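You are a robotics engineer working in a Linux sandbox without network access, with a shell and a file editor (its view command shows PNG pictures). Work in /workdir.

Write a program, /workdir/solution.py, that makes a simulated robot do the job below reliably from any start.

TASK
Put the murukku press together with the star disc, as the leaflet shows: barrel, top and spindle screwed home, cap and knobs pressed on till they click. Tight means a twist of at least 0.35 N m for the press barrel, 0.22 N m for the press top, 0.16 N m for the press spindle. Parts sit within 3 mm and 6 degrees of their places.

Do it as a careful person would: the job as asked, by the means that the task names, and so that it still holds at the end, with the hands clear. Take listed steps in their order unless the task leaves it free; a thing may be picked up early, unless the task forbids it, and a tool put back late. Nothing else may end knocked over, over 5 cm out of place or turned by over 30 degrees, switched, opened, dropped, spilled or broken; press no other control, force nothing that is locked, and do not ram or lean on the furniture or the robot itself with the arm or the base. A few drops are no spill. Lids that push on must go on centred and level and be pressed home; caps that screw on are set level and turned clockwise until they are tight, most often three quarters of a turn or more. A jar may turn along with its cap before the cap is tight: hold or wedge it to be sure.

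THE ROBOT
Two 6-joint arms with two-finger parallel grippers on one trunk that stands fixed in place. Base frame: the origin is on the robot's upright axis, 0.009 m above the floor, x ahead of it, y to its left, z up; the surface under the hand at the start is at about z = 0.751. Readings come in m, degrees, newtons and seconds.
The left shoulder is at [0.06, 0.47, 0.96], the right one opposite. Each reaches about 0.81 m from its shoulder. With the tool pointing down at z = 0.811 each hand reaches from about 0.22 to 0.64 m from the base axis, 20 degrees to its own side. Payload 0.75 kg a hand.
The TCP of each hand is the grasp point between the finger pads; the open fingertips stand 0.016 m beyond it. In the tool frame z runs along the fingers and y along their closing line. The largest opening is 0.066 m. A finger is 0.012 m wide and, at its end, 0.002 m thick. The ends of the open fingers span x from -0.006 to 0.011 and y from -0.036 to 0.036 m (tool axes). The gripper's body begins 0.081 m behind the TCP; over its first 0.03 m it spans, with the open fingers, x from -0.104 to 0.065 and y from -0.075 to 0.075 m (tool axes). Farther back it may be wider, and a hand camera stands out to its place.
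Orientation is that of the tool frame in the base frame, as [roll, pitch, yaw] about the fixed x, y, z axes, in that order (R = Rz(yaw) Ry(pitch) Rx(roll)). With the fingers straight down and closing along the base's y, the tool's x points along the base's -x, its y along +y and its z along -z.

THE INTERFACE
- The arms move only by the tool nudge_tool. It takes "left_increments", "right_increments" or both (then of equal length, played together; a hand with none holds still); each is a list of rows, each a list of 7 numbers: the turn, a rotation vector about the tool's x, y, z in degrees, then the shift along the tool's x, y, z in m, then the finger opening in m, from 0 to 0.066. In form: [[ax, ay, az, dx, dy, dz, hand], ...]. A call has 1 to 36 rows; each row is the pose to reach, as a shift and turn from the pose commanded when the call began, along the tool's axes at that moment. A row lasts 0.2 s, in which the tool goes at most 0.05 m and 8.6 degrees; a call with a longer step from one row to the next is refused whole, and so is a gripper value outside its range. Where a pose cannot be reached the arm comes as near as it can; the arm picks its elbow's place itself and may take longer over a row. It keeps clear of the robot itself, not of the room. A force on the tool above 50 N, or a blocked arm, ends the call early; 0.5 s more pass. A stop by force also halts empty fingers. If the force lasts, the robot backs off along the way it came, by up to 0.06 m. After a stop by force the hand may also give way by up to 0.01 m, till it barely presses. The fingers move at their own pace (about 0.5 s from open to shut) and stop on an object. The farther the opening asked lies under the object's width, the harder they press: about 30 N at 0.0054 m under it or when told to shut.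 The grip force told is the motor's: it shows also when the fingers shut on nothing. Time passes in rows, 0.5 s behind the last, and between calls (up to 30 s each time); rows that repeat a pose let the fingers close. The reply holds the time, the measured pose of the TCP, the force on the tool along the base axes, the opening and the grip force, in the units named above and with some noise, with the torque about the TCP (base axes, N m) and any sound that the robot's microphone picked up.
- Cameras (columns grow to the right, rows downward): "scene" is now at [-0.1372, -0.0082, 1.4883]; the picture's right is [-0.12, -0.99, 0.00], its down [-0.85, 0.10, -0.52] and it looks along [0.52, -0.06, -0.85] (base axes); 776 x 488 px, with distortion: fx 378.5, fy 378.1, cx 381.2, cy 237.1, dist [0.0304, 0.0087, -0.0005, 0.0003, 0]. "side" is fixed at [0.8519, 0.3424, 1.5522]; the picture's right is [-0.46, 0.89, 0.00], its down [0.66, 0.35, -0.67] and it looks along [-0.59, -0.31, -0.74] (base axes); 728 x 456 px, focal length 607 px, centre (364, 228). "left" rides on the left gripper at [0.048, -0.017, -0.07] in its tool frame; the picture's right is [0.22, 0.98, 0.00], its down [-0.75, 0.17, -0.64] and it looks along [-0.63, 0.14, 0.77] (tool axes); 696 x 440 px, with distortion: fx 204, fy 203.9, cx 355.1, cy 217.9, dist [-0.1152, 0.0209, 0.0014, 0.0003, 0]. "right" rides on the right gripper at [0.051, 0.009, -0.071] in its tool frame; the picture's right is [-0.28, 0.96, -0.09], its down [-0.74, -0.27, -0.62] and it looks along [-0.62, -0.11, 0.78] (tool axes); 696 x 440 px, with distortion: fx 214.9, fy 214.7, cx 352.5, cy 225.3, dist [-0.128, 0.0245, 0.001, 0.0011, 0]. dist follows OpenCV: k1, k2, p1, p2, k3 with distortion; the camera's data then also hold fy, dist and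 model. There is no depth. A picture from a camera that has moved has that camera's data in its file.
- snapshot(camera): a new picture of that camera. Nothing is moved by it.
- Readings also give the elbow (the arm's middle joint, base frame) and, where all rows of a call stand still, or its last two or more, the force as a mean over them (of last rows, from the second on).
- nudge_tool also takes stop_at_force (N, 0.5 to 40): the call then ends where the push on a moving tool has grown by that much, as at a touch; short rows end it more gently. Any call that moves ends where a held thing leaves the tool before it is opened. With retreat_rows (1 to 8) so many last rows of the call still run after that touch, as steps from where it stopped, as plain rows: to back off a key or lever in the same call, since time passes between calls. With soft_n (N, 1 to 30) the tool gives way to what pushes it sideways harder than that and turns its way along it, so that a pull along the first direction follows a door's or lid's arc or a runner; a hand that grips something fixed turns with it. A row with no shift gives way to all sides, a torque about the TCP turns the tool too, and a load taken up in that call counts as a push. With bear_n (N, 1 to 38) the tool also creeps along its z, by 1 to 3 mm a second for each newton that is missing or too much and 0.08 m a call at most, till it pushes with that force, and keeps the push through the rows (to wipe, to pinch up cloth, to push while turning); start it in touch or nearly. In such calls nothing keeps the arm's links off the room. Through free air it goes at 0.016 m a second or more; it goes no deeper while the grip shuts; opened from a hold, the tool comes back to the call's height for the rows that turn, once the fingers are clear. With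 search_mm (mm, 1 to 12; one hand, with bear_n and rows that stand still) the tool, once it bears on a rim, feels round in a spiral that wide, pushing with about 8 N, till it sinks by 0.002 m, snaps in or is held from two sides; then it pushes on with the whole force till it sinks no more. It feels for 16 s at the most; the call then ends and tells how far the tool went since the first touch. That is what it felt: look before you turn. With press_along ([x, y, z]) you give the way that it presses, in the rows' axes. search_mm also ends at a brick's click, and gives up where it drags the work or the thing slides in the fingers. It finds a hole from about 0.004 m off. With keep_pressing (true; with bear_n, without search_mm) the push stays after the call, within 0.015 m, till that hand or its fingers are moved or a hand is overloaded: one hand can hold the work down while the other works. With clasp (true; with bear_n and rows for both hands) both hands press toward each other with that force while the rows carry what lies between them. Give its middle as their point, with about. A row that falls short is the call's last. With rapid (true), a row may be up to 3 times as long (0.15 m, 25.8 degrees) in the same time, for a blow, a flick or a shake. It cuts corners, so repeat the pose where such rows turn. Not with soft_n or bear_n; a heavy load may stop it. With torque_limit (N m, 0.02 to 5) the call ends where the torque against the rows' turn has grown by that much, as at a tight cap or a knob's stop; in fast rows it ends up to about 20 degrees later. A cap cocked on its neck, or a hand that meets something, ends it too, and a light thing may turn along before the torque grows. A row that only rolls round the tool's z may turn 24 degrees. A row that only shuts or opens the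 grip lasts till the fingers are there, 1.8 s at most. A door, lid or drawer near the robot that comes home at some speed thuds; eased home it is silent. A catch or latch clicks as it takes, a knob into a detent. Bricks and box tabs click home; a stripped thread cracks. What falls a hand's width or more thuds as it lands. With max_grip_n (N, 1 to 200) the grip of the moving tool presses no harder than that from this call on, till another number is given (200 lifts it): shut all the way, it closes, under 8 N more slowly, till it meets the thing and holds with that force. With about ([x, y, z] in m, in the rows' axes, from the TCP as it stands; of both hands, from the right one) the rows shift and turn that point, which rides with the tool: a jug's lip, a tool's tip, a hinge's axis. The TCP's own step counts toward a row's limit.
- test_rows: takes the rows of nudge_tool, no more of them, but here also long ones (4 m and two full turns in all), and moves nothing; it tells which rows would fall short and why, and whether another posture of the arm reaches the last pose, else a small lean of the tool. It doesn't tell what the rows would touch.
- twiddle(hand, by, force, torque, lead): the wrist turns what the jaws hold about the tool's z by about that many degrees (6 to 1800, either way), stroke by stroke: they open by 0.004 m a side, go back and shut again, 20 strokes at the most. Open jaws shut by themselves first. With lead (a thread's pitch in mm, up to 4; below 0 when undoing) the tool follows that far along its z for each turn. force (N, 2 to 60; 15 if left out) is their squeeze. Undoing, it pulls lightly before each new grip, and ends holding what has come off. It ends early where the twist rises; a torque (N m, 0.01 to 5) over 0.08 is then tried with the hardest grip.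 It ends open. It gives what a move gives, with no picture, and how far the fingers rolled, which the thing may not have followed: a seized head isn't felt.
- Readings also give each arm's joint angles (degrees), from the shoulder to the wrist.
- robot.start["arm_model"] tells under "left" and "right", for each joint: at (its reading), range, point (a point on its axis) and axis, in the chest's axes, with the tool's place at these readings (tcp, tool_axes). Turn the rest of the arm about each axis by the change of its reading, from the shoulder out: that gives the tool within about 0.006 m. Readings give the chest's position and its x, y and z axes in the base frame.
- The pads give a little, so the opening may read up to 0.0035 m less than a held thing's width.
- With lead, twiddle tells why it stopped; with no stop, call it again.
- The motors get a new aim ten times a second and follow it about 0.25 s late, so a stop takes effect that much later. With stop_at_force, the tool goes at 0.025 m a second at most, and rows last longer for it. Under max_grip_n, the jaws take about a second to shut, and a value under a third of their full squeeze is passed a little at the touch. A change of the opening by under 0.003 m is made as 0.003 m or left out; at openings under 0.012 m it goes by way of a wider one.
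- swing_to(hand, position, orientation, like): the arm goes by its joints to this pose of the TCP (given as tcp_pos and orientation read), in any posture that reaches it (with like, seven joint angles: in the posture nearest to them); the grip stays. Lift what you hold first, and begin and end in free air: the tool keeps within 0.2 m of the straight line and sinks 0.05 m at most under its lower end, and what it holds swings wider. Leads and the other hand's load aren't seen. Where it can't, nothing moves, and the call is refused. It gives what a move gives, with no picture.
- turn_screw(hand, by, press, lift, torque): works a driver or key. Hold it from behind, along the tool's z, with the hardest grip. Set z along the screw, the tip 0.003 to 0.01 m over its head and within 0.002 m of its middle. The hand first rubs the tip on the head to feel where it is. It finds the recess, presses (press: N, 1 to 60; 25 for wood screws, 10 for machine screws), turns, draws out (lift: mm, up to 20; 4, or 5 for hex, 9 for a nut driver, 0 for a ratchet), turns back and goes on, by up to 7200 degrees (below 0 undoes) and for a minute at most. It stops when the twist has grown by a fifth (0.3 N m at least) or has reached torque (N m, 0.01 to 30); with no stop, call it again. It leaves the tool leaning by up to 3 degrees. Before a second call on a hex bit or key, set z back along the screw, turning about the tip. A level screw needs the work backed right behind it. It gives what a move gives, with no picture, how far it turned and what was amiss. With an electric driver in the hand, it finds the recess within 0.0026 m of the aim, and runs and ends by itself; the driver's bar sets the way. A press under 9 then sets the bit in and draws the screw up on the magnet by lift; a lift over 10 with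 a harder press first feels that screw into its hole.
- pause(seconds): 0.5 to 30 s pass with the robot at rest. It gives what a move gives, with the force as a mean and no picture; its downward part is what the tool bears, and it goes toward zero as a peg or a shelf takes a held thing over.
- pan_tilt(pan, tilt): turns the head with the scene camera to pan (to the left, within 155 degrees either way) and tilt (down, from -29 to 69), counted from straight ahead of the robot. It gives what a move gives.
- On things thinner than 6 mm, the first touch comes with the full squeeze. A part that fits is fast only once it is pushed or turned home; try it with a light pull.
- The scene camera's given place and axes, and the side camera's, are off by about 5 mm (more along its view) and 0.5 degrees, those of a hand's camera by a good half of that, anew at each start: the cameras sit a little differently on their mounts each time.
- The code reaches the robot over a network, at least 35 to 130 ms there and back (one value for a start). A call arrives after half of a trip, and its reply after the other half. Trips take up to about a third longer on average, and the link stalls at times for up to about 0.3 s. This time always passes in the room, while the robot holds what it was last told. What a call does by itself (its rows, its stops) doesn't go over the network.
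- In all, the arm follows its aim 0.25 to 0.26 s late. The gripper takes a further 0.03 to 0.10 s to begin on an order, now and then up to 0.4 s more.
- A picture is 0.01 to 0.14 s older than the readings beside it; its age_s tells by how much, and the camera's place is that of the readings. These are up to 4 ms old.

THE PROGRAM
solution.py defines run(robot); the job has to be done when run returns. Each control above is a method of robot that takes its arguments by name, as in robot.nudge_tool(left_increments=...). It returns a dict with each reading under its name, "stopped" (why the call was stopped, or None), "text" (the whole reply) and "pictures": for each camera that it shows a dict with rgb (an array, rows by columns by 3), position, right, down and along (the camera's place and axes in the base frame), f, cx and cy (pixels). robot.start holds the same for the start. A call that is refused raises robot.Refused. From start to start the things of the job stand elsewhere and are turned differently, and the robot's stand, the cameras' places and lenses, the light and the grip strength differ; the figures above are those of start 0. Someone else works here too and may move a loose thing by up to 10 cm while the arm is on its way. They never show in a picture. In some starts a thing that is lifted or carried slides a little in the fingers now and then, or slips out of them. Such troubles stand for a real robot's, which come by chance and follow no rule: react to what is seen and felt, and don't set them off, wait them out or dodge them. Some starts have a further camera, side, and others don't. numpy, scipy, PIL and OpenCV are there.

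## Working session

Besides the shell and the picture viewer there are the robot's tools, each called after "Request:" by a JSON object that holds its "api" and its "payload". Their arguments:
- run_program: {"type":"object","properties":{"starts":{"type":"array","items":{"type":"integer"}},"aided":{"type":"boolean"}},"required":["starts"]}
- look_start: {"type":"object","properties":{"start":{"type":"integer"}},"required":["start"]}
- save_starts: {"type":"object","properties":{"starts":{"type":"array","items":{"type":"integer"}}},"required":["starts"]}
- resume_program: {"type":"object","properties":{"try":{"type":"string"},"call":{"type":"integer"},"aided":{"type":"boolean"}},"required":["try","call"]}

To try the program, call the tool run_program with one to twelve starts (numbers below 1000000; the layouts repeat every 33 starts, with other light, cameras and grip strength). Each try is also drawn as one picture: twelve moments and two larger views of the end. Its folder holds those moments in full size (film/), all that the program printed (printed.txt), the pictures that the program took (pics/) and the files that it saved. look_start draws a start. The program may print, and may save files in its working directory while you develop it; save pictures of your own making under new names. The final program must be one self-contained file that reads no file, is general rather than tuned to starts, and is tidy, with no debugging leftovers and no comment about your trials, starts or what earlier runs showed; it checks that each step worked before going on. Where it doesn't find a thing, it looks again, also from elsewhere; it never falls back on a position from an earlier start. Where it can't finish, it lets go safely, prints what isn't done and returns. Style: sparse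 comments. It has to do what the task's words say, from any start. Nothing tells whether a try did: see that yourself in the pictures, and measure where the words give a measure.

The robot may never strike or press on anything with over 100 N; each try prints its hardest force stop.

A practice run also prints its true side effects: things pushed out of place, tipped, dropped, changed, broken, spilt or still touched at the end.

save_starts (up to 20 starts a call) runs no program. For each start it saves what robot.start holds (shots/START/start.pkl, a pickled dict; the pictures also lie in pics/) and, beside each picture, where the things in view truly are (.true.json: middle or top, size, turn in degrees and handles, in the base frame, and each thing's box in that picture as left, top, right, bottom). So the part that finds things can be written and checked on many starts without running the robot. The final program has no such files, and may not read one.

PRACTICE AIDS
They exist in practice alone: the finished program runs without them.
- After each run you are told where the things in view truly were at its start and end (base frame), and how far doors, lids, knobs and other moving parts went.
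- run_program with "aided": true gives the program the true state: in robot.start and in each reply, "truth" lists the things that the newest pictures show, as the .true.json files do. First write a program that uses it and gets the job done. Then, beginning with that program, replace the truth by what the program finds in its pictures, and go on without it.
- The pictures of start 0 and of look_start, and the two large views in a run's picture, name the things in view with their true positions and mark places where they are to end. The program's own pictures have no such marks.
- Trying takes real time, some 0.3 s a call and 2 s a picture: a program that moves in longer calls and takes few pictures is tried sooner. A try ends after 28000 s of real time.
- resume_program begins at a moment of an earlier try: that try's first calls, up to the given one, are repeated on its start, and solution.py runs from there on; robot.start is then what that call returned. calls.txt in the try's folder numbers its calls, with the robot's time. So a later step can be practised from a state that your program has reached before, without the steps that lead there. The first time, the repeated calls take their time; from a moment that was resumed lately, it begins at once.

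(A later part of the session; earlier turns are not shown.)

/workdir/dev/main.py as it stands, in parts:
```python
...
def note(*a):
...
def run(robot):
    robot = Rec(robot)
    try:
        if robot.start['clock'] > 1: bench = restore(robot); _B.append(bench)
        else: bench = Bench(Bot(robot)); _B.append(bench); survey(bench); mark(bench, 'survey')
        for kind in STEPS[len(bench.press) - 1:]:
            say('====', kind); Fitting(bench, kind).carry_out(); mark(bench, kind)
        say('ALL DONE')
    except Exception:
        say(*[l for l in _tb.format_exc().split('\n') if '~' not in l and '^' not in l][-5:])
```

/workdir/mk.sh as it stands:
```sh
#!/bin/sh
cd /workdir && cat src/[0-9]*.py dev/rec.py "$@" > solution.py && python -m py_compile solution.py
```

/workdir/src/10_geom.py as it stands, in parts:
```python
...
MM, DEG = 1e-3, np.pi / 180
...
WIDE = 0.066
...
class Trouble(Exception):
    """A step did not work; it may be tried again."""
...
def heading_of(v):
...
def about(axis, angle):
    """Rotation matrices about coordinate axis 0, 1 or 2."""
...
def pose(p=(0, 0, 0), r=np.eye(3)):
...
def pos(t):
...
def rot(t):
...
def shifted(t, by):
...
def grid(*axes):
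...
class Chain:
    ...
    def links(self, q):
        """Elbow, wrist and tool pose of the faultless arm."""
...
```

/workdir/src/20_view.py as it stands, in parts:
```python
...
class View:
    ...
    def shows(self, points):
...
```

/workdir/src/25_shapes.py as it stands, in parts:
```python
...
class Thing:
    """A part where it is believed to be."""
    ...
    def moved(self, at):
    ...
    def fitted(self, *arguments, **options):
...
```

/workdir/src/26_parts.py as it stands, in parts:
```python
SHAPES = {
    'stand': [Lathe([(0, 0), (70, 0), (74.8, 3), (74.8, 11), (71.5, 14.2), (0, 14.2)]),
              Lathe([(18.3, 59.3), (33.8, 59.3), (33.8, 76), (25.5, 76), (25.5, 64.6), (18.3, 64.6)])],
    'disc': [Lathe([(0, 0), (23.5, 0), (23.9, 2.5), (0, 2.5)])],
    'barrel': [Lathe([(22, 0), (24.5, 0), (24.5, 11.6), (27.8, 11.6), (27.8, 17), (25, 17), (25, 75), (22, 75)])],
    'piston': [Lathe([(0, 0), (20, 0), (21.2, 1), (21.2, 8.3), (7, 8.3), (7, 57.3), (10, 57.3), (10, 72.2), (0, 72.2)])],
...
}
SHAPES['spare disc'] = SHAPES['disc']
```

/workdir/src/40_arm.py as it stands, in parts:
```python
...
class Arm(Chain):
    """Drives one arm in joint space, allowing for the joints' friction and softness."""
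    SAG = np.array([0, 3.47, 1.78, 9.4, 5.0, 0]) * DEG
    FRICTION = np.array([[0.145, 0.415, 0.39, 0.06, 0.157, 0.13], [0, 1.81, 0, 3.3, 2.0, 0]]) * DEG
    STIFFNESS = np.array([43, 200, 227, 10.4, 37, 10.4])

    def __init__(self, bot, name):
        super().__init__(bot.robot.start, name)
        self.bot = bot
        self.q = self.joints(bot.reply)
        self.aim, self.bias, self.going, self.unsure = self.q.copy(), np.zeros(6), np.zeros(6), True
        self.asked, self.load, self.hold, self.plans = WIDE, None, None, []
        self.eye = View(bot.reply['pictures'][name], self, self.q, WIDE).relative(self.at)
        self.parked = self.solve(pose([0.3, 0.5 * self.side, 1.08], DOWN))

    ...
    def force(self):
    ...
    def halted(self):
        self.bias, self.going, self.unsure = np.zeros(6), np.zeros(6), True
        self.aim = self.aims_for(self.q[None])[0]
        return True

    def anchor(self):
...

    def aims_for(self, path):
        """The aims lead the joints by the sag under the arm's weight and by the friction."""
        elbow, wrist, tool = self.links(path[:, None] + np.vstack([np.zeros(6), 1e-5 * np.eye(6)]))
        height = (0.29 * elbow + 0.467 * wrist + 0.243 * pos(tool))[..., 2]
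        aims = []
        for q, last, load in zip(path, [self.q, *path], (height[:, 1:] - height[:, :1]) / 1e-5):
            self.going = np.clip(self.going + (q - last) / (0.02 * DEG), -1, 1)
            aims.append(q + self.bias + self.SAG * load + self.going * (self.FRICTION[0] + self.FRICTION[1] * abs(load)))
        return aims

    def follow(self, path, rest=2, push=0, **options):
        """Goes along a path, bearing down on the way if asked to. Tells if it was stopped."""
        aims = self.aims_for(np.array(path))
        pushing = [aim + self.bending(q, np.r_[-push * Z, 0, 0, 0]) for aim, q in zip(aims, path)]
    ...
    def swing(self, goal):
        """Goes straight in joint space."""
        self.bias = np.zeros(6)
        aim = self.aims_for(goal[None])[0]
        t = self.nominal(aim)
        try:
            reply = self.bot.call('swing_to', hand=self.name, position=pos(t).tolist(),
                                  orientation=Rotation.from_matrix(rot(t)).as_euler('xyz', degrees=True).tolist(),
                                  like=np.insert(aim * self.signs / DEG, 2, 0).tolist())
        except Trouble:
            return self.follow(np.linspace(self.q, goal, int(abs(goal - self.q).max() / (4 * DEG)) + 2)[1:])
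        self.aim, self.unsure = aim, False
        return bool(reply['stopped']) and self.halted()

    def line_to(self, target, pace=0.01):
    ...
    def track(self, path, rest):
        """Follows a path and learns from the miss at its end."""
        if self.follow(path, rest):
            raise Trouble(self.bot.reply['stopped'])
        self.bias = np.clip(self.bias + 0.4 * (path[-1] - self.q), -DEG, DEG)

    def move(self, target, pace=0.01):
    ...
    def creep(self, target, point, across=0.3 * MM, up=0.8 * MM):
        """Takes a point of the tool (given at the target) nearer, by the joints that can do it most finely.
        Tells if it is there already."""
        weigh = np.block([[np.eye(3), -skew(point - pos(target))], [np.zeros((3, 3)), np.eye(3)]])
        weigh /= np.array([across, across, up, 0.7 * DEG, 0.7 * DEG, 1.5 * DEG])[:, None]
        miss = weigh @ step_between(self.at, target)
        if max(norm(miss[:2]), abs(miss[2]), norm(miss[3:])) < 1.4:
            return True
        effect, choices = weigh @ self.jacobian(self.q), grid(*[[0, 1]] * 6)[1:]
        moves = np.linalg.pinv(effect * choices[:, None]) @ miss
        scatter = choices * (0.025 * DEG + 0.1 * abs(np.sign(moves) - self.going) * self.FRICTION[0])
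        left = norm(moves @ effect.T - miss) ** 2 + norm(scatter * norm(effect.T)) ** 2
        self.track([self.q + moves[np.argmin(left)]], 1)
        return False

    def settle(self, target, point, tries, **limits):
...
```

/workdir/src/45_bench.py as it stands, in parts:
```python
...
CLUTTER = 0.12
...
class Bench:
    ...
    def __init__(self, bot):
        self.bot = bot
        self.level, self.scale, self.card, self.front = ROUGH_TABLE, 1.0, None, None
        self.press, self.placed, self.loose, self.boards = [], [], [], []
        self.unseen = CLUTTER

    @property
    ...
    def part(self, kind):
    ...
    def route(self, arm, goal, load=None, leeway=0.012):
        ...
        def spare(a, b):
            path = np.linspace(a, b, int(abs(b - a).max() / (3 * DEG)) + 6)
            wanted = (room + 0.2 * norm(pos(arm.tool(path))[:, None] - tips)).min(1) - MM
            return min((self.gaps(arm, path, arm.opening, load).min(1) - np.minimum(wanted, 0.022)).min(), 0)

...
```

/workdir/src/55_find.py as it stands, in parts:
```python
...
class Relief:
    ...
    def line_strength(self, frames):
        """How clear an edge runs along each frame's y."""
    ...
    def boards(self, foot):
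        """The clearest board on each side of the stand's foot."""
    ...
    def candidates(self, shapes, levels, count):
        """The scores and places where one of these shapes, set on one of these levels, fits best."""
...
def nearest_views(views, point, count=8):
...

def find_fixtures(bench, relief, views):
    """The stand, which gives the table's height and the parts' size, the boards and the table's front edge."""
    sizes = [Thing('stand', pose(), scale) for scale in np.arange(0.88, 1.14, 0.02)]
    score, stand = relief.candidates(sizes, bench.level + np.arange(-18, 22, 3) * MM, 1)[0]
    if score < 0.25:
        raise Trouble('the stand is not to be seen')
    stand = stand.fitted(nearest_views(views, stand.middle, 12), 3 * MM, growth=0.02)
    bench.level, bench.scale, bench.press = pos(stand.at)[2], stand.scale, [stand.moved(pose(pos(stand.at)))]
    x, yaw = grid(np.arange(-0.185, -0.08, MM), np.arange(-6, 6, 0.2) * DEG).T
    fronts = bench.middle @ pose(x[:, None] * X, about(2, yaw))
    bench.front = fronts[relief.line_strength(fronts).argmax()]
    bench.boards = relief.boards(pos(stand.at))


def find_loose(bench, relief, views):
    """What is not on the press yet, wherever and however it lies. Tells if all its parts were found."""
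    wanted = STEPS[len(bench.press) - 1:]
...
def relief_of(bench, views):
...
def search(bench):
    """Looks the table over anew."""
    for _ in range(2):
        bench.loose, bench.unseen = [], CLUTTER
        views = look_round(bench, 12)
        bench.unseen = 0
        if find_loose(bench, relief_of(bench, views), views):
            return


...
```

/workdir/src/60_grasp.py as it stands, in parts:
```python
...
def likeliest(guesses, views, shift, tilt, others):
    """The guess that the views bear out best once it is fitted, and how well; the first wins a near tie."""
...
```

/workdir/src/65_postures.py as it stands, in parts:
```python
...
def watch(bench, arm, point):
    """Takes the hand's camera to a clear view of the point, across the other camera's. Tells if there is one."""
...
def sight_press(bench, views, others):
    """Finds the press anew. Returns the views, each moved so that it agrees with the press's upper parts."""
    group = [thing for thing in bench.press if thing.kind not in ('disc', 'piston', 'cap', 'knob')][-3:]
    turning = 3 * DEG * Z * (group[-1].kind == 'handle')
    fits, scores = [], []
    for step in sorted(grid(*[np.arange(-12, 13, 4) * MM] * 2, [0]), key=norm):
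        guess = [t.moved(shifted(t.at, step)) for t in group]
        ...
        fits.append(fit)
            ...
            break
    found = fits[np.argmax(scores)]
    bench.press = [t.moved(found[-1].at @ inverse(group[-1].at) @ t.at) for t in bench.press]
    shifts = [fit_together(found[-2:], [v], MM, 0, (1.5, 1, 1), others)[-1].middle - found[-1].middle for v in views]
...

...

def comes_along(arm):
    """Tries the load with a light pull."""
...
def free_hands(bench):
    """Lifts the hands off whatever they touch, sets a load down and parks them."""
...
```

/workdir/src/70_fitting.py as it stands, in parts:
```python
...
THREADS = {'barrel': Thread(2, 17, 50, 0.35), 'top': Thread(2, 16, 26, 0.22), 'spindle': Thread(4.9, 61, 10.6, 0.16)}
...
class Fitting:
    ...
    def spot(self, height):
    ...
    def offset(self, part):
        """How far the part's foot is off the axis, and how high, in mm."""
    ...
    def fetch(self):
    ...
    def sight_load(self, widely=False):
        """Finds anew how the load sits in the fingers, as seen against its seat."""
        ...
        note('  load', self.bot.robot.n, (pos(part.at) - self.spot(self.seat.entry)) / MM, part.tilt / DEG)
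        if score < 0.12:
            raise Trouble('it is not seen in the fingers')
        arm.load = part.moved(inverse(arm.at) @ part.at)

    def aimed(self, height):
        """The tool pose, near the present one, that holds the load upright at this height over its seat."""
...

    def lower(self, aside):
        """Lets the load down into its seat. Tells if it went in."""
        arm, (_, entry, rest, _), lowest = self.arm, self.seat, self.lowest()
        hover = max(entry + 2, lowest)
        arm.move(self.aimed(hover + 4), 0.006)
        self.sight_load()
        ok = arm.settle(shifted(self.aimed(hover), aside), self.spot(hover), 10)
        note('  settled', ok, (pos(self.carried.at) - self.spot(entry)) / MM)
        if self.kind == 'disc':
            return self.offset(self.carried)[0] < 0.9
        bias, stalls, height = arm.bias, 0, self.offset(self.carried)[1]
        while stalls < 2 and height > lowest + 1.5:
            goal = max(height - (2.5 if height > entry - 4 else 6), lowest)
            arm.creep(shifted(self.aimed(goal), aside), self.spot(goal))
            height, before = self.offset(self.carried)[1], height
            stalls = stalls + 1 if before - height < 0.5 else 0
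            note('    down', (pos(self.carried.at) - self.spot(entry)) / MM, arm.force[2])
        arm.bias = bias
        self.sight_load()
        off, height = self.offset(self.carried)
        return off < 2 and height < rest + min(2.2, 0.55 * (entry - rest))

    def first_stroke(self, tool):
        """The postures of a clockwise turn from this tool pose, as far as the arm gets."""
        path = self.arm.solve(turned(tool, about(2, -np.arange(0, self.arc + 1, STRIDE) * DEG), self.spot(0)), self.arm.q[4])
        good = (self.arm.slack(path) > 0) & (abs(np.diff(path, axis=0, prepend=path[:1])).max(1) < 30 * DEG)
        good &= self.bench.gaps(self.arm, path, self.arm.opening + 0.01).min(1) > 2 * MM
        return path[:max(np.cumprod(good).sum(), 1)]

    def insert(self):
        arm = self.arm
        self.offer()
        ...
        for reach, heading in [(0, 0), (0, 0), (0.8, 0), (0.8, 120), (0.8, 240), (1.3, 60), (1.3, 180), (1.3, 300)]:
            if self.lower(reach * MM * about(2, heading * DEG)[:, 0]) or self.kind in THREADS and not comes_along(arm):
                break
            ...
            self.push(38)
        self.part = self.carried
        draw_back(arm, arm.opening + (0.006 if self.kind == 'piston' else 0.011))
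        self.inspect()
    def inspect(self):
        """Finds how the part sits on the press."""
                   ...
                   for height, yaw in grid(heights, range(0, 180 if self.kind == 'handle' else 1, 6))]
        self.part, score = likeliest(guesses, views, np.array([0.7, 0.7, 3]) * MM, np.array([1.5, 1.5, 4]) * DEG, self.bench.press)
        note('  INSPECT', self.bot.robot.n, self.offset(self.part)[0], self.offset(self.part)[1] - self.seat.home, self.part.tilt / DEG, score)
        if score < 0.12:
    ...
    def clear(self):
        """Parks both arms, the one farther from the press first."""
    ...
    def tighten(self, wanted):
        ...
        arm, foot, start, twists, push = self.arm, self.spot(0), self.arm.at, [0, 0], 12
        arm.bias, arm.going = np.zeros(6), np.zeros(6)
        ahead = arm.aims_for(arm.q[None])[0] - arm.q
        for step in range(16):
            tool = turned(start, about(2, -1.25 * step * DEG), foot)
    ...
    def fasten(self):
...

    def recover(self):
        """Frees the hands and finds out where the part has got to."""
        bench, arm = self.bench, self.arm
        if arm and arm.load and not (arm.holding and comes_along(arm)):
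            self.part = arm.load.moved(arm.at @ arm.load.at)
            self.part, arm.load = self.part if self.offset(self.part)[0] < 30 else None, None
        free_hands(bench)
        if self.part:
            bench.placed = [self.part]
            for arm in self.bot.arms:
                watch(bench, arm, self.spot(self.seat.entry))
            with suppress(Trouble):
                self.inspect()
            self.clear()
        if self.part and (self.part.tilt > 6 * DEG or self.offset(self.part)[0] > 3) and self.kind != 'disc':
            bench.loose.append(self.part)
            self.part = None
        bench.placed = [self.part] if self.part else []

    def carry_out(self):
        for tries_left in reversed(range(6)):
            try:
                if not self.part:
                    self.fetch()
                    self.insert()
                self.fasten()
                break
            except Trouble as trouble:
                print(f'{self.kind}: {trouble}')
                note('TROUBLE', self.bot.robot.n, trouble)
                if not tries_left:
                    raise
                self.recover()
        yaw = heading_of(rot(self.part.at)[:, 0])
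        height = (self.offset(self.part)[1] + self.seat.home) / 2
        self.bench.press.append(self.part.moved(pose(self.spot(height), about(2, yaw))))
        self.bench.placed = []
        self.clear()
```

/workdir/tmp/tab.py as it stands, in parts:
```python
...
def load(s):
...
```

```bash
cd /workdir && cat > tmp/e2.py <<'EOF'
from tmp.ed import *
# weight of the load, bias per direction
sub('40', """    FRICTION = np.array([[0.145, 0.415, 0.39, 0.06, 0.157, 0.13], [0, 1.81, 0, 3.3, 2.0, 0]]) * DEG
""", """    FRICTION, RUB = np.array([0.145, 0.415, 0.39, 0.06, 0.157, 0.13]) * DEG, np.array([0, 0.52, 0, 0.35, 0.4, 0])
""")
sub('40', """        self.aim, self.bias, self.going, self.unsure = self.q.copy(), np.zeros(6), np.zeros(6), True
        self.asked, self.load, self.hold, self.plans = WIDE, None, None, []
""", """        self.asked, self.load, self.hold, self.plans = WIDE, None, None, []
        self.halted()
""")
sub('40', """        self.bias, self.going, self.unsure = np.zeros(6), np.zeros(6), True
        self.aim = self.aims_for(self.q[None])[0]
        return True
""", '''        self.aim, self.unsure = self.relaxed(), True
        return True

    def relaxed(self):
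        """The aim that just holds the arm where it is."""
        self.bias, self.going = np.zeros((2, 6)), np.zeros(6)
        return self.aims_for(self.q[None])[0]
''')
fun('40', 'aims_for', '''
    def aims_for(self, path):
        """The aims lead the joints by their sag under the weight of the arm and its load, and by their friction."""
        elbow, wrist, tool = self.links(path[:, None] + np.vstack([np.zeros(6), 1e-5 * np.eye(6)]))
        heights = np.array([0.29 * elbow + 0.467 * wrist + 0.243 * pos(tool), pos(tool)])[..., 2]
        own, carried = (heights[..., 1:] - heights[..., :1]) / 1e-5
        sags = self.SAG * own + WEIGHTS.get(self.load and self.load.kind, 0) / self.STIFFNESS * carried
        aims = []
        for q, last, sag in zip(path, [self.q, *path], sags):
            self.going = np.clip(self.going + (q - last) / (0.02 * DEG), -1, 1)
            aims.append(q + sag + self.bias[0] + self.going * (self.FRICTION + self.RUB * abs(sag) + self.bias[1]))
        return aims
''')
sub('40', """        self.bias = np.zeros(6)
""", """        self.bias = np.zeros((2, 6))
""")
sub('40', "self.bias = np.clip(self.bias + 0.4 * (path[-1] - self.q), -DEG, DEG)",
 "self.bias = np.clip(self.bias + (path[-1] - self.q) * [np.full(6, 0.3), 0.2 * self.going], -0.6 * DEG, 0.6 * DEG)")
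sub('40', "* self.FRICTION[0])", "* self.FRICTION)")
sub('26', "SHAPES['spare disc'] = SHAPES['disc']\n", "SHAPES['spare disc'] = SHAPES['disc']\nWEIGHTS = {'disc': 0.3, 'barrel': 2.2, 'piston': 0.9, 'top': 1.7, 'spindle': 0.7, 'handle': 0.5}\n")
sub('70', """        arm.bias, arm.going = np.zeros(6), np.zeros(6)
        ahead = arm.aims_for(arm.q[None])[0] - arm.q
""", """        ahead = arm.relaxed() - arm.q
""")
# finer check at the ends of a swing
sub('45', "path = np.linspace(a, b, int(abs(b - a).max() / (3 * DEG)) + 6)",
 "path = a + (b - a) * np.sin(np.linspace(0, np.pi / 2, int(abs(b - a).max() / (2 * DEG)) + 12))[:, None] ** 2")
fun('65', 'comes_along', '')
fun('70', 'lower', '''
    def lower(self, aside):
        """Lets the load down into its seat. Tells if it went in."""
        arm, entry, lowest = self.arm, self.seat.entry, self.lowest()
        hover = max(entry + 2.8, lowest)
        arm.move(self.aimed(hover + 4), 0.006)
        self.sight_load()
        ok = arm.settle(shifted(self.aimed(hover), aside), self.spot(hover), 10, up=1.4 * MM)
        note('  settled', ok, (pos(self.carried.at) - self.spot(entry)) / MM)
        if self.kind == 'disc':
            return self.offset(self.carried)[0] < 0.9
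        bias, stalls, height = arm.bias, 0, self.offset(self.carried)[1]
        while stalls < 6 and height > lowest + 1.5:
            goal = max(height - (2.5 if height > entry - 4 else 6), lowest)
            arm.creep(shifted(self.aimed(goal), aside), self.spot(goal))
            height, before = self.offset(self.carried)[1], height
            stalls = 0 if before - height > 0.5 else stalls + (1 if height > entry + 1.2 else 3)
            note('    down', (pos(self.carried.at) - self.spot(entry)) / MM, arm.force[2])
        arm.bias = bias
        self.sight_load()
        return self.seated()

    def seated(self):
        """Tells if the load is in its seat. The spindle's thread may catch at its very tip, which a light pull shows."""
        arm, (off, height), (_, entry, rest, _) = self.arm, self.offset(self.carried), self.seat
        deep = height < rest + min(2.2, 0.55 * (entry - rest))
        if self.kind == 'spindle' and off < 2 and not deep and height < entry + 1.5:
            arm.follow(arm.line_to(shifted(arm.at, 0.014 * Z), 0.004))
            return self.offset(self.carried)[1] < height + 3.5
        return off < 2 and deep
''')
sub('70', " or self.kind in THREADS and not comes_along(arm):", ":")
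sub('70', """        if score < 0.12:
            self.part = None
            raise Trouble('it is not seen on the press')
        self.bench.placed = [self.part]
""", """        if score < 0.25:
            raise Trouble('it is not seen on the press')
        self.part, self.bench.placed = part, [part]
""")
sub('70', """        self.part, score = likeliest(guesses, views, np.array([0.7""", """        part, score = likeliest(guesses, views, np.array([0.7""")
sub('70', "self.offset(self.part)[0], self.offset(self.part)[1] - self.seat.home, self.part.tilt / DEG, score)", "self.offset(part)[0], self.offset(part)[1] - self.seat.home, part.tilt / DEG, score)")
sub('70', """        self.part = self.carried
        draw_back""", """        self.part, self.bench.placed = self.carried, [self.carried]
        draw_back""")
fun('70', 'recover', '''
    def recover(self):
        """Frees the hands and finds out where the part has got to."""
        bench, arm = self.bench, self.arm
        if arm and arm.load and (not arm.holding or self.seated()):
            part, arm.load = arm.load.moved(arm.at @ arm.load.at), None
            self.part = part if self.offset(part)[0] < 30 else None
        free_hands(bench)
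        if bench.lost:
            search(bench)
        if self.part:
            bench.placed = [self.part.moved(pose(self.spot(min(self.offset(self.part)[1], self.seat.entry)), rot(self.part.at)))]
            for arm in self.bot.arms:
                watch(bench, arm, self.spot(self.seat.entry))
            try:
                self.inspect()
            except Trouble:
                self.part = self.part if bench.lost else None
            self.clear()
        if bench.lost:
            raise Trouble('the press is not to be seen')
        if self.part and (self.part.tilt > 6 * DEG or self.offset(self.part)[0] > 3) and self.kind != 'disc':
            bench.loose.append(self.part)
            self.part = None
        bench.placed = [self.part] if self.part else []
''')
fun('70', 'carry_out', '''
    def carry_out(self):
        for attempt in range(7):
            try:
                if attempt:
                    self.recover()
                if not self.part:
                    self.fetch()
                    self.insert()
                self.fasten()
                break
            except Trouble as trouble:
                print(f'{self.kind}: {trouble}')
                note('TROUBLE', self.bot.robot.n, trouble)
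        else:
            raise Trouble(f'the {self.kind} could not be fitted')
        yaw = heading_of(rot(self.part.at)[:, 0])
        height = (self.offset(self.part)[1] + self.seat.home) / 2
        self.bench.press.append(self.part.moved(pose(self.spot(height), about(2, yaw))))
        self.bench.placed = []
        self.clear()
''')
sub('45', "        self.unseen = CLUTTER\n", "        self.unseen, self.lost = CLUTTER, False\n")
sub('65', """    found = fits[np.argmax(scores)]
""", """    found, bench.lost = fits[np.argmax(scores)], max(scores) < 0.13
    if bench.lost:
        raise Trouble('the press is not where it was')
""")
fun('55', 'find_fixtures', '''
def find_fixtures(bench, relief, views):
    """The stand, which at first gives the table's height and the parts' size, the boards and the table's front edge."""
    new = not bench.press
    sizes = [Thing('stand', pose(), scale) for scale in np.unique(bench.scale + new * np.arange(-0.12, 0.14, 0.02))]
    score, stand = relief.candidates(sizes, np.unique(bench.level + new * np.arange(-18, 22, 3) * MM), 1)[0]
    if score < 0.2:
        raise Trouble('the stand is not to be seen')
    stand = stand.fitted(nearest_views(views, stand.middle, 12), np.array([3, 3, 3 * new]) * MM, growth=0.02 * new)
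    bench.level, bench.scale, bench.lost = pos(stand.at)[2], stand.scale, False
    bench.press = [t.moved(shifted(t.at, stand.middle - bench.press[0].middle)) for t in bench.press] or [stand]
    x, yaw = grid(np.arange(-0.185, -0.08, MM), np.arange(-6, 6, 0.2) * DEG).T
    fronts = bench.middle @ pose(x[:, None] * X, about(2, yaw))
    bench.front = fronts[relief.line_strength(fronts).argmax()]
    bench.boards = relief.boards(pos(stand.at))
''')
sub('55', """        bench.unseen = 0
        if find_loose(bench, relief_of(bench, views), views):
""", """        bench.unseen, relief = 0, relief_of(bench, views)
        if bench.lost:
            find_fixtures(bench, relief, views)
        if find_loose(bench, relief, views):
""")
EOF
./py tmp/e2.py && ./mk.sh dev/main.py && grep -n "press\[0\]\|part('stand')" src/*.py | cut -c1-150
```

```text
src/55_find.py:164:    bench.press = [t.moved(shifted(t.at, stand.middle - bench.press[0].middle)) for t in bench.press] or [stand]
src/55_find.py:177:    stand, bench.loose = bench.press[0], []
src/60_grasp.py:129:    merit = np.minimum(room, 0.035) - 0.06 * norm(spots - pos(bench.press[0].at))
src/70_fitting.py:199:        inward = (self.bench.press[0].middle - self.spot(0)) * [1, 1, 0] / (PIN * MM)
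```

Request:
{"api": "run_program", "payload": {"starts": [17,0], "aided": true}}

```text
start 17: the program ran to its end; ended at 1963 s after 1281 calls; force stops 2, the hardest at 50 N; side effects: none; picture: runs/036_start17/film.png
truly, at the start (base frame, m): press stand middle [0.516, -0.059, 0.806], turned -69.0 degrees; star disc middle [0.405, 0.146, 0.787], turned 113.0 degrees; press piston middle [0.502, 0.098, 0.812], turned 91.0 degrees; cross handle middle [0.516, -0.383, 0.789], turned 39.0 degrees; press barrel middle [0.497, 0.327, 0.795], turned -99.0 degrees; press top middle [0.346, 0.301, 0.785], turned 22.0 degrees; press spindle middle [0.679, -0.207, 0.779], turned 176.0 degrees; spindle cap middle [0.519, -0.32, 0.783], turned -26.0 degrees; wooden knob middle [0.466, -0.292, 0.784], turned -177.0 degrees; wooden knob middle [0.689, -0.312, 0.78], turned -85.0 degrees; ribbon disc middle [0.426, 0.067, 0.787], turned -75.0 degrees; pinhole disc middle [0.388, 0.215, 0.787], turned -75.0 degrees; disc board middle [0.452, 0.153, 0.777], turned -75.0 degrees; spindle board middle [0.559, -0.282, 0.788], turned -83.0 degrees; murukku leaflet middle [0.667, 0.108, 0.902], turned -75.0 degrees
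truly, at the end (base frame, m): press stand middle [0.459, -0.134, 0.806], turned -119.0 degrees; star disc middle [0.459, -0.134, 0.832], turned -3.0 degrees; press piston middle [0.459, -0.133, 0.868], turned 6.0 degrees; cross handle middle [0.459, -0.134, 0.974], turned 39.0 degrees; press barrel middle [0.459, -0.134, 0.869], turned 78.0 degrees; press top middle [0.459, -0.134, 0.91], turned -84.0 degrees; press spindle middle [0.459, -0.134, 0.942], turned -22.0 degrees; spindle cap middle [0.459, -0.134, 0.981], turned -61.0 degrees; wooden knob middle [0.498, -0.102, 0.985], turned -104.0 degrees; wooden knob middle [0.419, -0.166, 0.985], turned -128.0 degrees; press lever middle [0.388, 0.58, 0.837], turned to -0.0 degrees (shut 0.0, open 140.0); press plate middle [0.359, 0.599, 0.803], turned to -0.0 degrees (shut 0.0, open 112.0); puri press middle [0.359, 0.6, 0.803], turned -125.0 degrees; pinhole disc middle [0.388, 0.215, 0.787], turned -75.0 degrees
truly, parts that move: press lever turns from 0 (shut) to 140 (open) degrees: -0 at the start, -0 to -0 on the way, -0 at the end; press plate turns from 0 (shut) to 112 (open) degrees: -0 at the start, -0 to -0 on the way, -0 at the end
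spindle: it is not tight
knob: it did not click

start 0: the program ran to its end; ended at 2152 s after 1661 calls; force stops 2, the hardest at 50 N; side effects: none; picture: runs/036_start0/film.png
truly, at the start (base frame, m): press stand middle [0.413, -0.03, 0.79], turned -84.0 degrees; star disc middle [0.329, 0.19, 0.77], turned -84.0 degrees; press piston middle [0.388, 0.383, 0.788], turned 20.0 degrees; cross handle middle [0.467, -0.204, 0.772], turned 30.0 degrees; press barrel middle [0.428, 0.273, 0.797], turned -17.0 degrees; press top middle [0.448, 0.1, 0.776], turned -23.0 degrees; press spindle middle [0.308, -0.074, 0.761], turned 145.0 degrees; spindle cap middle [0.331, -0.365, 0.757], turned 45.0 degrees; wooden knob middle [0.489, -0.323, 0.771], turned -129.0 degrees; wooden knob middle [0.428, -0.299, 0.771], turned 114.0 degrees; spindle board middle [0.417, -0.233, 0.77], turned -94.0 degrees; ribbon disc middle [0.332, 0.107, 0.77], turned -92.0 degrees; disc board middle [0.387, 0.187, 0.76], turned -92.0 degrees; pinhole disc middle [0.336, 0.27, 0.77], turned -92.0 degrees; murukku leaflet middle [0.6, 0.104, 0.884], turned -90.0 degrees
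truly, at the end (base frame, m): press stand middle [0.342, -0.07, 0.79], turned -95.0 degrees; star disc middle [0.343, -0.069, 0.817], turned 136.0 degrees; press piston middle [0.341, -0.07, 0.855], turned -71.0 degrees; cross handle middle [0.472, -0.24, 0.772], turned 34.0 degrees; press barrel middle [0.342, -0.07, 0.856], turned 76.0 degrees; press top middle [0.342, -0.07, 0.898], turned 126.0 degrees; press spindle middle [0.342, -0.07, 0.932], turned 109.0 degrees; spindle cap middle [0.333, -0.396, 0.757], turned 47.0 degrees; wooden knob middle [0.512, -0.36, 0.771], turned -36.0 degrees; wooden knob middle [0.443, -0.341, 0.771], turned -150.0 degrees; press lever middle [0.455, 0.697, 0.819], turned to -0.0 degrees (shut 0.0, open 140.0); press plate middle [0.429, 0.674, 0.785], turned to -0.0 degrees (shut 0.0, open 112.0); puri press middle [0.427, 0.674, 0.785], turned -51.0 degrees; pinhole disc middle [0.337, 0.27, 0.77], turned -92.0 degrees; bottle cap middle [0.564, -0.515, 0.769], turned -14.0 degrees; spindle board middle [0.429, -0.283, 0.77], turned -86.0 degrees
truly, parts that move: press lever turns from 0 (shut) to 140 (open) degrees: -0 at the start, -0 to -0 on the way, -0 at the end; press plate turns from 0 (shut) to 112 (open) degrees: -0 at the start, -0 to -0 on the way, -0 at the end
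spindle: the fingers did not close on it
spindle: it is not tight
spindle: it is not to be seen
spindle: it is not to be seen
spindle: it is not to be seen
spindle: it is not to be seen
spindle: it is not to be seen
```

```bash
cd /workdir; ./show 036_start17 'likeliest\|   at \|   grip\|watch\|fits\|down\|   press\|twist\|  load\|settled\|push' | sed 's/stopped at row/row/' | cut -c1-150
```

```text
## /workdir/runs/036_start17/out.txt
spindle 0.541
MARK survey 92 clock 123 real 132
==== disc
 grasp 3.46 left (1.2 47.5 3.5) 40 False
 INSPECT 119 1.13 -0.467 0.229 0.696 T [-1 -1 26] y47 t0 S [516 -59] y-69
MARK disc 122 clock 163 real 179
==== barrel
 grasp 2.07 left (48 50 9) 80 False
 route -2.86
 INSPECT 160 0.415 6.9 0.328 0.4 T [ 0 0 69] y129 t0 S [515 -59] y-68
 strokes right 150 30
 stroke 168 6.9 19 19 [-0.3 -2.6 -1.1] 0.208 46.2 False T [ 0 0 68] y-15 t0 S [513 -61] y-68
 stroke 177 5.43 19 19 [-0.7 1.5 1.2] 0.101 47 False T [ 0 0 68] y-159 t0 S [513 -61] y-68
 stroke 186 4.67 19 19 [-0.4 -0.3 1.1] 0.304 47.7 False T [ 0 0 67] y57 t0 S [513 -62] y-68
 stroke 192 3.82 19 19 [ 0.4 -1.2 -0.2] 0.198 47.6 False T [ 0 0 66] y-86 t0 S [512 -64] y-68
 stroke 199 3.01 19 19 [-1.3 0.5 -0.2] 0.307 46.3 False T [ 0 0 65] y133 t0 S [511 -65] y-68
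 stroke 205 2.28 19 19 [-1.4 -0.2 -0.5] 0.15 46.3 False T [ 0 0 65] y-14 t0 S [510 -66] y-68
 stroke 212 1.45 19 19 [-0.5 -0.7 0.5] 0.211 47.3 False T [ 0 0 64] y-159 t0 S [509 -67] y-67
 stroke 219 0.646 8 8 [-0.3 0.2 -0. ] 0.0744 47.7 False T [ 0 0 63] y142 t0 S [510 -67] y-67
 stroke 225 0.161 8 8 [-0.4 -0.8 -0.1] 0.162 46.5 False T [ 0 0 63] y103 t0 S [513 -64] y-96
 TIGHT 0.557 T [ 0 0 63] y98 t0 S [509 -67] y-101
 INSPECT 241 0.561 0.15 0.00698 0.494 T [ 0 0 63] y98 t0 S [509 -67] y-101
MARK barrel 245 clock 379 real 442
==== piston
 grasp 1.28 left (65 20 6) 50 False
 INSPECT 292 0.365 0.443 0.888 0.598 T [-1 -1 62] y22 t0 S [509 -67] y-101
MARK piston 295 clock 443 real 511
==== top
 grasp 0.816 left (27 26 4) 40 False
spindle 0.487
 grasp 0.801 left (27 26 4) 40 False
 INSPECT 433 0.661 5.73 1.2 0.455 T [ 0 0 109] y-71 t0 S [509 -68] y-100
 strokes right 135 24
 stroke 441 5.73 17 17 [-0.6 -0.1 0.1] 0.0392 24.4 False T [ 0 0 108] y155 t0 S [508 -69] y-100
 stroke 447 4.92 17 17 [-1. 0.7 -1. ] 0.193 23.9 False T [ 0 0 108] y31 t0 S [508 -69] y-100
 stroke 453 4.28 17 17 [-0.9 1. -1. ] 0.22 22.5 False T [ 0 0 107] y-90 t0 S [507 -69] y-100
 stroke 459 3.58 17 17 [-0.7 1.3 -0.3] 0.128 22.5 False T [ 0 1 106] y135 t0 S [507 -70] y-100
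 stroke 467 2.89 17 17 [-1. 1.4 0.1] 0.211 22.7 False T [ 0 0 106] y1 t0 S [507 -69] y-99
 stroke 476 2.07 17 17 [-1.9 1.4 -1.1] 0.245 22.5 False T [ 0 0 105] y-135 t0 S [507 -70] y-99
 stroke 483 1.33 17 17 [-0.6 0.4 -0.3] 0.174 22.5 False T [ 0 0 104] y90 t0 S [506 -70] y-99
 stroke 490 0.606 7 7 [-0.8 -0.6 -1.2] 0.0199 22.5 False T [ 0 0 104] y31 t0 S [506 -71] y-99
 stroke 499 0.27 7 7 [-2.1 -0.7 -0.8] 0.0428 22.5 False T [ 0 0 104] y-16 t0 S [506 -71] y-99
 stroke 507 0.0514 7 7 [-1.3 -1.1 0.2] 0.215 22.5 False T [ 0 0 103] y-60 t0 S [506 -71] y-99
 TIGHT 0.399 T [ 0 0 103] y-65 t0 S [503 -74] y-101
 INSPECT 525 0.318 -0.16 0.81 0.517 T [ 0 0 103] y-65 t0 S [503 -74] y-101
MARK top 528 clock 773 real 966
==== spindle
 grasp 8.19 right (36 10.8 3) 90 False
 grasp 8.23 right (36 10.8 3) 90 False
 grasp 8.2 right (36 10.8 3) 90 False
 grasp 8.24 right (36 10.8 3) 90 False
 grasp 8.16 right (36 10.8 3) 80 False
 INSPECT 621 0.278 20.8 0.297 0.368 T [ 0 0 156] y44 t0 S [503 -75] y-101
 strokes right 135 36
 stroke 629 20.8 17 17 [-1.1 -0.4 0.4] 0.263 9.9 False T [ 1 1 154] y-80 t0 S [501 -77] y-101
 stroke 636 18.6 17 17 [-2.3 1.7 -0.2] -0.0776 9.9 False T [ 0 1 152] y150 t0 S [501 -78] y-101
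 stroke 645 17.3 17 17 [-1.9 0.5 0.9] 0.319 8.8 False T [ 0 0 150] y8 t0 S [500 -78] y-101
 stroke 653 15.4 17 17 [ 0.3 -2.3 1.1] 0.23 8.8 False T [ 0 0 149] y-112 t0 S [499 -81] y-102
 stroke 662 13.8 17 17 [-1.1 0.1 1.1] 0.168 8.8 False T [ 1 0 147] y127 t0 S [498 -82] y-102
 stroke 671 12.5 17 17 [-2.7 2.9 1.8] 0.319 8.8 False T [ 0 0 145] y8 t0 S [498 -82] y-102
 stroke 677 10.4 17 17 [-0.3 0.5 0.8] 0.138 8.8 False T [ 0 0 144] y-112 t0 S [498 -83] y-102
 stroke 686 8.73 17 17 [-0.7 -0.4 1.5] 0.265 8.8 False T [ 0 0 142] y128 t0 S [497 -84] y-102
 stroke 694 7.12 17 17 [-1.1 0.8 0.4] 0.315 8.8 False T [ 0 1 141] y8 t0 S [497 -85] y-102
 stroke 701 5.45 17 17 [-1. 0.3 0.8] 0.3 8.8 False T [ 0 1 139] y-112 t0 S [496 -86] y-102
 stroke 707 3.81 17 17 [-0. -0.9 -0.3] 0.175 8.8 False T [ 1 0 138] y128 t0 S [495 -88] y-104
 stroke 714 2.16 17 17 [-0.1 -0.9 0.1] 0.201 8.8 False T [ 0 0 136] y9 t0 S [495 -90] y-104
 stroke 720 0.472 7 7 [ 1.2 -3.6 0.5] 0.171 9.9 False T [ 0 0 136] y-2 t0 S [497 -94] y-108
 stroke 731 0.493 7 7 [-0.9 -2. 0.8] 0.222 9.9 False T [ 0 0 136] y-4 t0 S [495 -98] y-109
 stroke 742 0.644 7 7 [-0.6 -0.8 1.2] 0.148 9.9 False T [ 1 1 136] y-5 t0 S [ 493 -101] y-110
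 stroke 753 0.546 7 7 [-1.4 -0.9 1.1] 0.172 9.9 False T [ 0 0 136] y-7 t0 S [ 492 -103] y-110
 stroke 764 0.729 7 7 [-0.8 -0.3 -0.3] 0.17 9.9 False T [ 0 0 136] y-8 t0 S [ 490 -105] y-109
 stroke 775 0.579 7 7 [-1. -0.5 0.9] 0.219 9.9 False T [ 0 0 136] y-8 t0 S [ 489 -107] y-110
 stroke 788 0.612 7 7 [-0.6 -0.3 0.1] 0.193 9.9 False T [ 0 1 136] y-9 t0 S [ 487 -110] y-110
 stroke 807 0.492 7 7 [-1.2 -1. 0.5] 0.201 9.9 False T [ 0 0 136] y-10 t0 S [ 485 -112] y-111
 stroke 818 0.532 7 7 [-1.3 -1. 0.7] 0.21 9.9 False T [ 0 0 136] y-10 t0 S [ 484 -113] y-111
 stroke 829 0.57 7 7 [-1.4 -1.2 1.4] 0.188 9.8 False T [ 0 0 136] y-10 t0 S [ 482 -115] y-111
 stroke 840 0.575 7 7 [-1.2 -1. 1. ] 0.21 9.9 False T [ 0 1 136] y-10 t0 S [ 480 -117] y-110
 stroke 851 0.583 7 7 [-1. -0.6 1.6] 0.204 9.8 False T [ 0 0 136] y-10 t0 S [ 479 -118] y-110
 stroke 862 0.657 7 7 [-1.1 -0.3 0.8] 0.201 9.9 False T [ 0 0 136] y-10 t0 S [ 477 -119] y-111
 stroke 875 0.663 7 7 [-1. -0.2 0.6] 0.199 9.9 False T [ 0 0 136] y-10 t0 S [ 476 -121] y-110
 stroke 886 0.588 7 7 [-1.1 -0.3 0.6] 0.194 9.9 False T [ 0 0 136] y-11 t0 S [ 474 -122] y-111
 stroke 900 0.663 7 7 [-2. -1.9 0.3] 0.208 9.9 False T [ 0 0 136] y-11 t0 S [ 473 -123] y-111
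 stroke 920 0.5 7 7 [-1.9 -1.1 0.6] 0.18 9.8 False T [ 0 0 136] y-11 t0 S [ 471 -124] y-111
 stroke 931 0.623 7 7 [-1.3 -0.2 0.4] 0.166 9.9 False T [ 0 0 136] y-12 t0 S [ 470 -125] y-112
 TIGHT 0.0514 T [ 0 0 136] y-12 t0 S [ 468 -127] y-112
 INSPECT 944 0.491 0.482 0.761 0.33 T [ 0 0 136] y-12 t0 S [ 468 -127] y-112
TROUBLE 944 it is not tight T [ 0 0 136] y-12 t0 S [ 468 -127] y-112
 INSPECT 959 0.143 0.528 0.34 0.338 T [ 0 0 136] y-12 t0 S [ 468 -127] y-112
 strokes right 338 0
 stroke 966 0.528 10 10 [-1.1 -0.2 -0.3] 0.258 9 False T [ 0 0 136] y-17 t0 S [ 467 -127] y-116
 TIGHT 0.32 T [ 0 0 136] y-21 t0 S [ 467 -127] y-117
 INSPECT 985 0.425 0.484 0.173 0.299 T [ 0 0 136] y-21 t0 S [ 467 -127] y-117
MARK spindle 989 clock 1500 real 2163
==== handle
 grasp 0.68 right (7.5 21.8 3) 20 False
 grasp 0.566 right (7.5 21.8 3) 20 False
 grasp 0.518 right (7.5 21.8 3) 20 False
 INSPECT 1042 0.164 0.0162 1.09 0.528 T [ 0 0 168] y40 t0 S [ 467 -127] y-117
MARK handle 1046 clock 1577 real 2250
==== cap
 grasp 0.888 right (7 17.6 3) 20 False
 grasp 0.887 right (7 17.6 3) 20 False
 INSPECT 1095 0.2 -0.666 0.409 0.47 T [ 0 0 174] y-61 t0 S [ 465 -128] y-116
MARK cap 1098 clock 1646 real 2348
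==== knob
 grasp 1.41 right (20.5 22.8 5) 50 False
 INSPECT 1157 1.36 1.52 0.923 0.594 T [ 40 31 181] y-117 t0 S [ 461 -133] y-117
 INSPECT 1182 0.738 2.15 0.764 0.581 T [ 39 32 181] y-105 t0 S [ 461 -133] y-117
TROUBLE 1182 it did not click T [ 39 32 181] y-105 t0 S [ 461 -133] y-117
 INSPECT 1198 0.961 1.94 0.373 0.603 T [ 39 32 181] y-105 t0 S [ 461 -133] y-117
 INSPECT 1226 0.754 0.967 0.9 0.603 T [ 40 32 179] y-104 t0 S [ 458 -135] y-118
MARK knob 1230 clock 1871 real 2720
==== knob
 grasp 4.66 right (20.5 22.8 2.5) 100 False
 INSPECT 1277 0.319 0.601 1.08 0.526 T [ 39 32 179] y-104 t0 S [ 459 -134] y-119
MARK knob 1281 clock 1963 real 2851
ALL DONE
```

```bash
cd /workdir && ./show 036_start0 'likeliest\|   at \|   grip\|watch\|fits\|down\|   press\|twist\|  load\|settled\|push' | grep -v '^spindle 0' | sed 's/stopped at row/row/' | cut -c1-150
```

```text
## /workdir/runs/036_start0/out.txt
MARK survey 92 clock 119 real 130
==== disc
 grasp 1.46 left (1.2 47.5 3.5) 10 False
 INSPECT 129 0.529 -0.738 1.5 0.704 T [ 0 1 27] y148 t0 S [413 -30] y-84
MARK disc 133 clock 168 real 194
==== barrel
 grasp 0.16 left (48 50 9) 40 False
 INSPECT 176 0.238 4.94 0.447 0.484 T [ 0 0 71] y-91 t0 S [412 -30] y-85
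 strokes right 330 0
 stroke 187 4.94 43 43 [0.6 0.7 0.6] 0.13 50 False T [ 0 0 69] y-53 t0 S [412 -30] y-85
 stroke 196 3.35 43 43 [ 0.1 0.9 -0.5] 0.0348 49.7 False T [ 0 0 67] y-15 t0 S [412 -30] y-85
 stroke 204 1.62 32 38 [-0.3 1.4 -0.2] -0.0771 49.3 stopped in row 35 (right hand) T [ 0 1 66] y108 t0 S [412 -30] y-85
 stroke 214 0.322 0 0 [ 0.2 -1.1 -0.2] 0.0283 49.9 False T [ 0 0 66] y108 t0 S [412 -30] y-85
 stroke 226 0.264 10 10 [-3.2 2. -0.3] 0.709 49.1 False T [ 0 0 66] y45 t0 S [409 -29] y-131
 TIGHT 0.688 T [ 0 0 66] y45 t0 S [409 -29] y-131
 INSPECT 240 0.551 -0.733 0.521 0.494 T [ 0 0 66] y45 t0 S [409 -29] y-131
MARK barrel 244 clock 346 real 400
==== piston
 grasp 0.629 left (65 20 6) 30 False
 INSPECT 290 0.283 0.85 0.732 0.608 T [-1 0 65] y-107 t0 S [409 -29] y-131
MARK piston 293 clock 402 real 465
==== top
 grasp 0.266 left (27 26 4) 30 False
 INSPECT 339 0.778 4.88 0.976 0.461 T [ 0 0 113] y-77 t0 S [409 -29] y-131
 strokes right 330 0
 stroke 351 4.88 43 43 [ 0.5 -0.3 -1. ] 0.0896 24.3 False T [ 0 0 111] y-41 t0 S [409 -29] y-131
 stroke 358 3.07 5 43 [-0.5 -0.6 -1.2] -0.112 23.9 stopped in row 7 (right hand): T [ 0 0 111] y-74 t0 S [409 -29] y-131
 stroke 370 3.56 43 43 [ 0.3 0.6 -0.5] 0.0349 24.7 False T [ 0 0 109] y-37 t0 S [409 -29] y-131
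 stroke 378 1.16 27 27 [-0.3 0.4 -1.1] 0.0906 25.4 False T [ 0 0 108] y120 t0 S [409 -29] y-131
 stroke 384 0 10 10 [ 0.5 1. -0.2] 0.223 25 False T [ 0 0 108] y85 t0 S [409 -34] y-138
 TIGHT 0.43 T [ 0 0 108] y84 t0 S [409 -34] y-138
 INSPECT 401 0.127 -0.00781 1.29 0.466 T [ 0 0 108] y84 t0 S [409 -34] y-138
MARK top 404 clock 578 real 716
==== spindle
 grasp 0.756 right (55 22 4) 40 False
 INSPECT 450 1.25 17.8 1.57 0.385 T [ 0 0 159] y-144 t0 S [409 -34] y-138
 strokes right 165 12
 stroke 459 17.8 21 21 [-0.5 1.5 -1.2] -0.0621 9.2 False T [ 0 1 157] y60 t0 S [409 -34] y-138
 stroke 468 15.2 21 21 [-0.4 0.2 0.3] 0.0839 10.3 False T [ 0 0 154] y-101 t0 S [409 -34] y-138
 stroke 474 13 21 21 [-0. 0.3 -0.8] -0.0602 10.1 False T [ 0 0 152] y105 t0 S [409 -34] y-138
 stroke 483 10.9 21 21 [-0.2 0.7 0.7] 0.126 9.4 False T [ 0 0 150] y-56 t0 S [409 -34] y-138
 stroke 490 8.68 21 21 [-0.9 0.9 0.8] 0.0576 10.4 False T [ 0 0 148] y146 t0 S [409 -34] y-138
 stroke 499 6.45 21 21 [-0.6 1.2 1.2] -0.0816 9.2 False T [ 0 1 146] y-2 t0 S [409 -34] y-138
 stroke 507 4.46 21 21 [-0.1 0.3 -1. ] 0.13 10.3 False T [ 0 0 143] y-162 t0 S [409 -34] y-138
 stroke 515 2.14 20 20 [-2.1 1.3 1. ] 0.282 9.4 False T [ 0 0 142] y73 t0 S [409 -34] y-138
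 stroke 523 0.198 9 9 [-2. -1.2 0.8] 0.155 10.3 False T [ 0 0 142] y71 t0 S [409 -34] y-138
 stroke 534 0.812 9 9 [-1.3 -0.1 -0.4] 0.12 10.3 False T [ 0 0 142] y70 t0 S [409 -34] y-138
 stroke 540 0.837 9 9 [-1.2 0.2 0.7] 0.115 10.3 False T [ 0 0 142] y70 t0 S [409 -34] y-138
 stroke 554 0.656 9 9 [-0.9 0.5 2.1] 0.193 10.3 False T [ 0 0 142] y69 t0 S [409 -34] y-138
 stroke 566 0.439 5 9 [-1.1 -1.7 0.7] -0.0827 9.4 stopped in row 7 (right hand): T [ 0 0 142] y68 t0 S [409 -34] y-138
 stroke 573 0.873 0 0 [-0.3 1.1 -0.4] -0.0372 10.3 False T [ 0 0 142] y68 t0 S [409 -34] y-138
 stroke 587 0.471 9 9 [-1.3 -0.3 2.3] 0.153 10.3 False T [ 0 0 142] y68 t0 S [409 -34] y-138
 stroke 599 0.41 9 9 [-1.3 -0.7 -0. ] 0.147 10.3 False T [ 0 0 142] y68 t0 S [409 -34] y-138
 stroke 619 0.69 9 9 [-1.4 -0.3 0.3] 0.124 10.3 False T [ 0 0 142] y67 t0 S [409 -34] y-138
 stroke 633 0.555 9 9 [-1.5 -1.2 0.1] 0.173 10.3 False T [ 0 0 142] y67 t0 S [409 -34] y-138
 stroke 647 0.481 9 9 [-1.1 0. 2.4] 0.152 10.4 False T [ 0 0 142] y67 t0 S [409 -34] y-138
 stroke 661 0.656 9 9 [-0.8 -0.5 -0.4] 0.174 10.4 False T [ 0 0 142] y67 t0 S [409 -34] y-138
TROUBLE 676 the fingers did not close on it T [ 0 0 142] y67 t0 S [409 -34] y-138
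 INSPECT 691 0.211 0.33 0.0638 0.3 T [ 0 0 142] y67 t0 S [409 -34] y-138
 strokes right 188 6
 stroke 701 0.33 10 10 [-1.4 0.1 0.2] 0.196 10.4 False T [ 0 0 142] y67 t0 S [409 -34] y-138
 stroke 712 0.634 10 10 [-0.6 0.6 0.9] 0.179 10.4 False T [ 0 0 142] y67 t0 S [409 -34] y-138
 stroke 724 0.647 10 10 [-1. 0.1 -0.3] 0.155 10.4 False T [ 0 0 142] y66 t0 S [409 -34] y-138
 stroke 739 0.768 10 10 [-1.2 -0.4 -0.1] 0.2 10.4 False T [ 0 0 142] y66 t0 S [409 -34] y-138
 stroke 751 0.78 10 10 [-1.6 -0.9 -0.5] 0.162 10.4 False T [ 0 0 142] y66 t0 S [409 -34] y-138
 stroke 774 0.293 10 10 [-0.7 0.2 0.2] 0.17 10.4 False T [ 0 0 142] y66 t0 S [408 -34] y-138
 stroke 786 0.625 10 10 [-2. -1.3 0.4] 0.194 10.4 False T [ 0 0 142] y65 t0 S [408 -34] y-138
 stroke 798 0.972 10 10 [-1.4 -0.8 0.6] 0.172 10.4 False T [ 0 0 142] y65 t0 S [408 -34] y-138
 stroke 810 0.683 10 10 [-1.3 -0. 0.6] 0.149 10.4 False T [ 0 0 142] y65 t0 S [408 -34] y-138
 stroke 824 0.663 10 10 [-1.9 -1. 0.5] 0.187 10.4 False T [ 0 0 142] y65 t0 S [408 -34] y-138
 stroke 836 0.516 10 10 [-1.4 -0.3 0.3] 0.189 10.4 False T [ 0 0 142] y65 t0 S [408 -34] y-138
 stroke 848 0.689 10 10 [-1.3 -0.5 0.1] 0.179 10.4 False T [ 0 0 142] y65 t0 S [408 -34] y-138
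 stroke 862 0.737 10 10 [-1.3 -0.4 1.6] 0.161 10.4 False T [ 0 0 142] y65 t0 S [408 -34] y-138
 TIGHT 0.137 T [ 0 0 142] y65 t0 S [408 -34] y-138
 INSPECT 876 0.609 0.241 0.198 0.385 T [ 0 0 142] y65 t0 S [408 -34] y-138
TROUBLE 876 it is not tight T [ 0 0 142] y65 t0 S [408 -34] y-138
 INSPECT 893 0.0932 0.565 0.295 0.225 T [ 0 0 142] y65 t0 S [408 -34] y-138
TROUBLE 1045 it is not to be seen T [ 0 0 142] y65 t0 S [405 -36] y-139
TROUBLE 1199 it is not to be seen T [ 0 0 142] y44 t0 S [386 -7] y-160
TROUBLE 1353 it is not to be seen T [ 0 0 142] y50 t0 S [379 -12] y-154
TROUBLE 1507 it is not to be seen T [ 0 0 142] y109 t0 S [342 -70] y-95
knob 0.497
knob 0.518
TROUBLE 1661 it is not to be seen T [ 0 0 142] y109 t0 S [342 -70] y-95
 say('====', kind); Fitting(bench, kind).carry_out(); mark(bench, kind) File "solution.py", line 2014, in carry_out raise Trouble(f'the {self.kind} co
```

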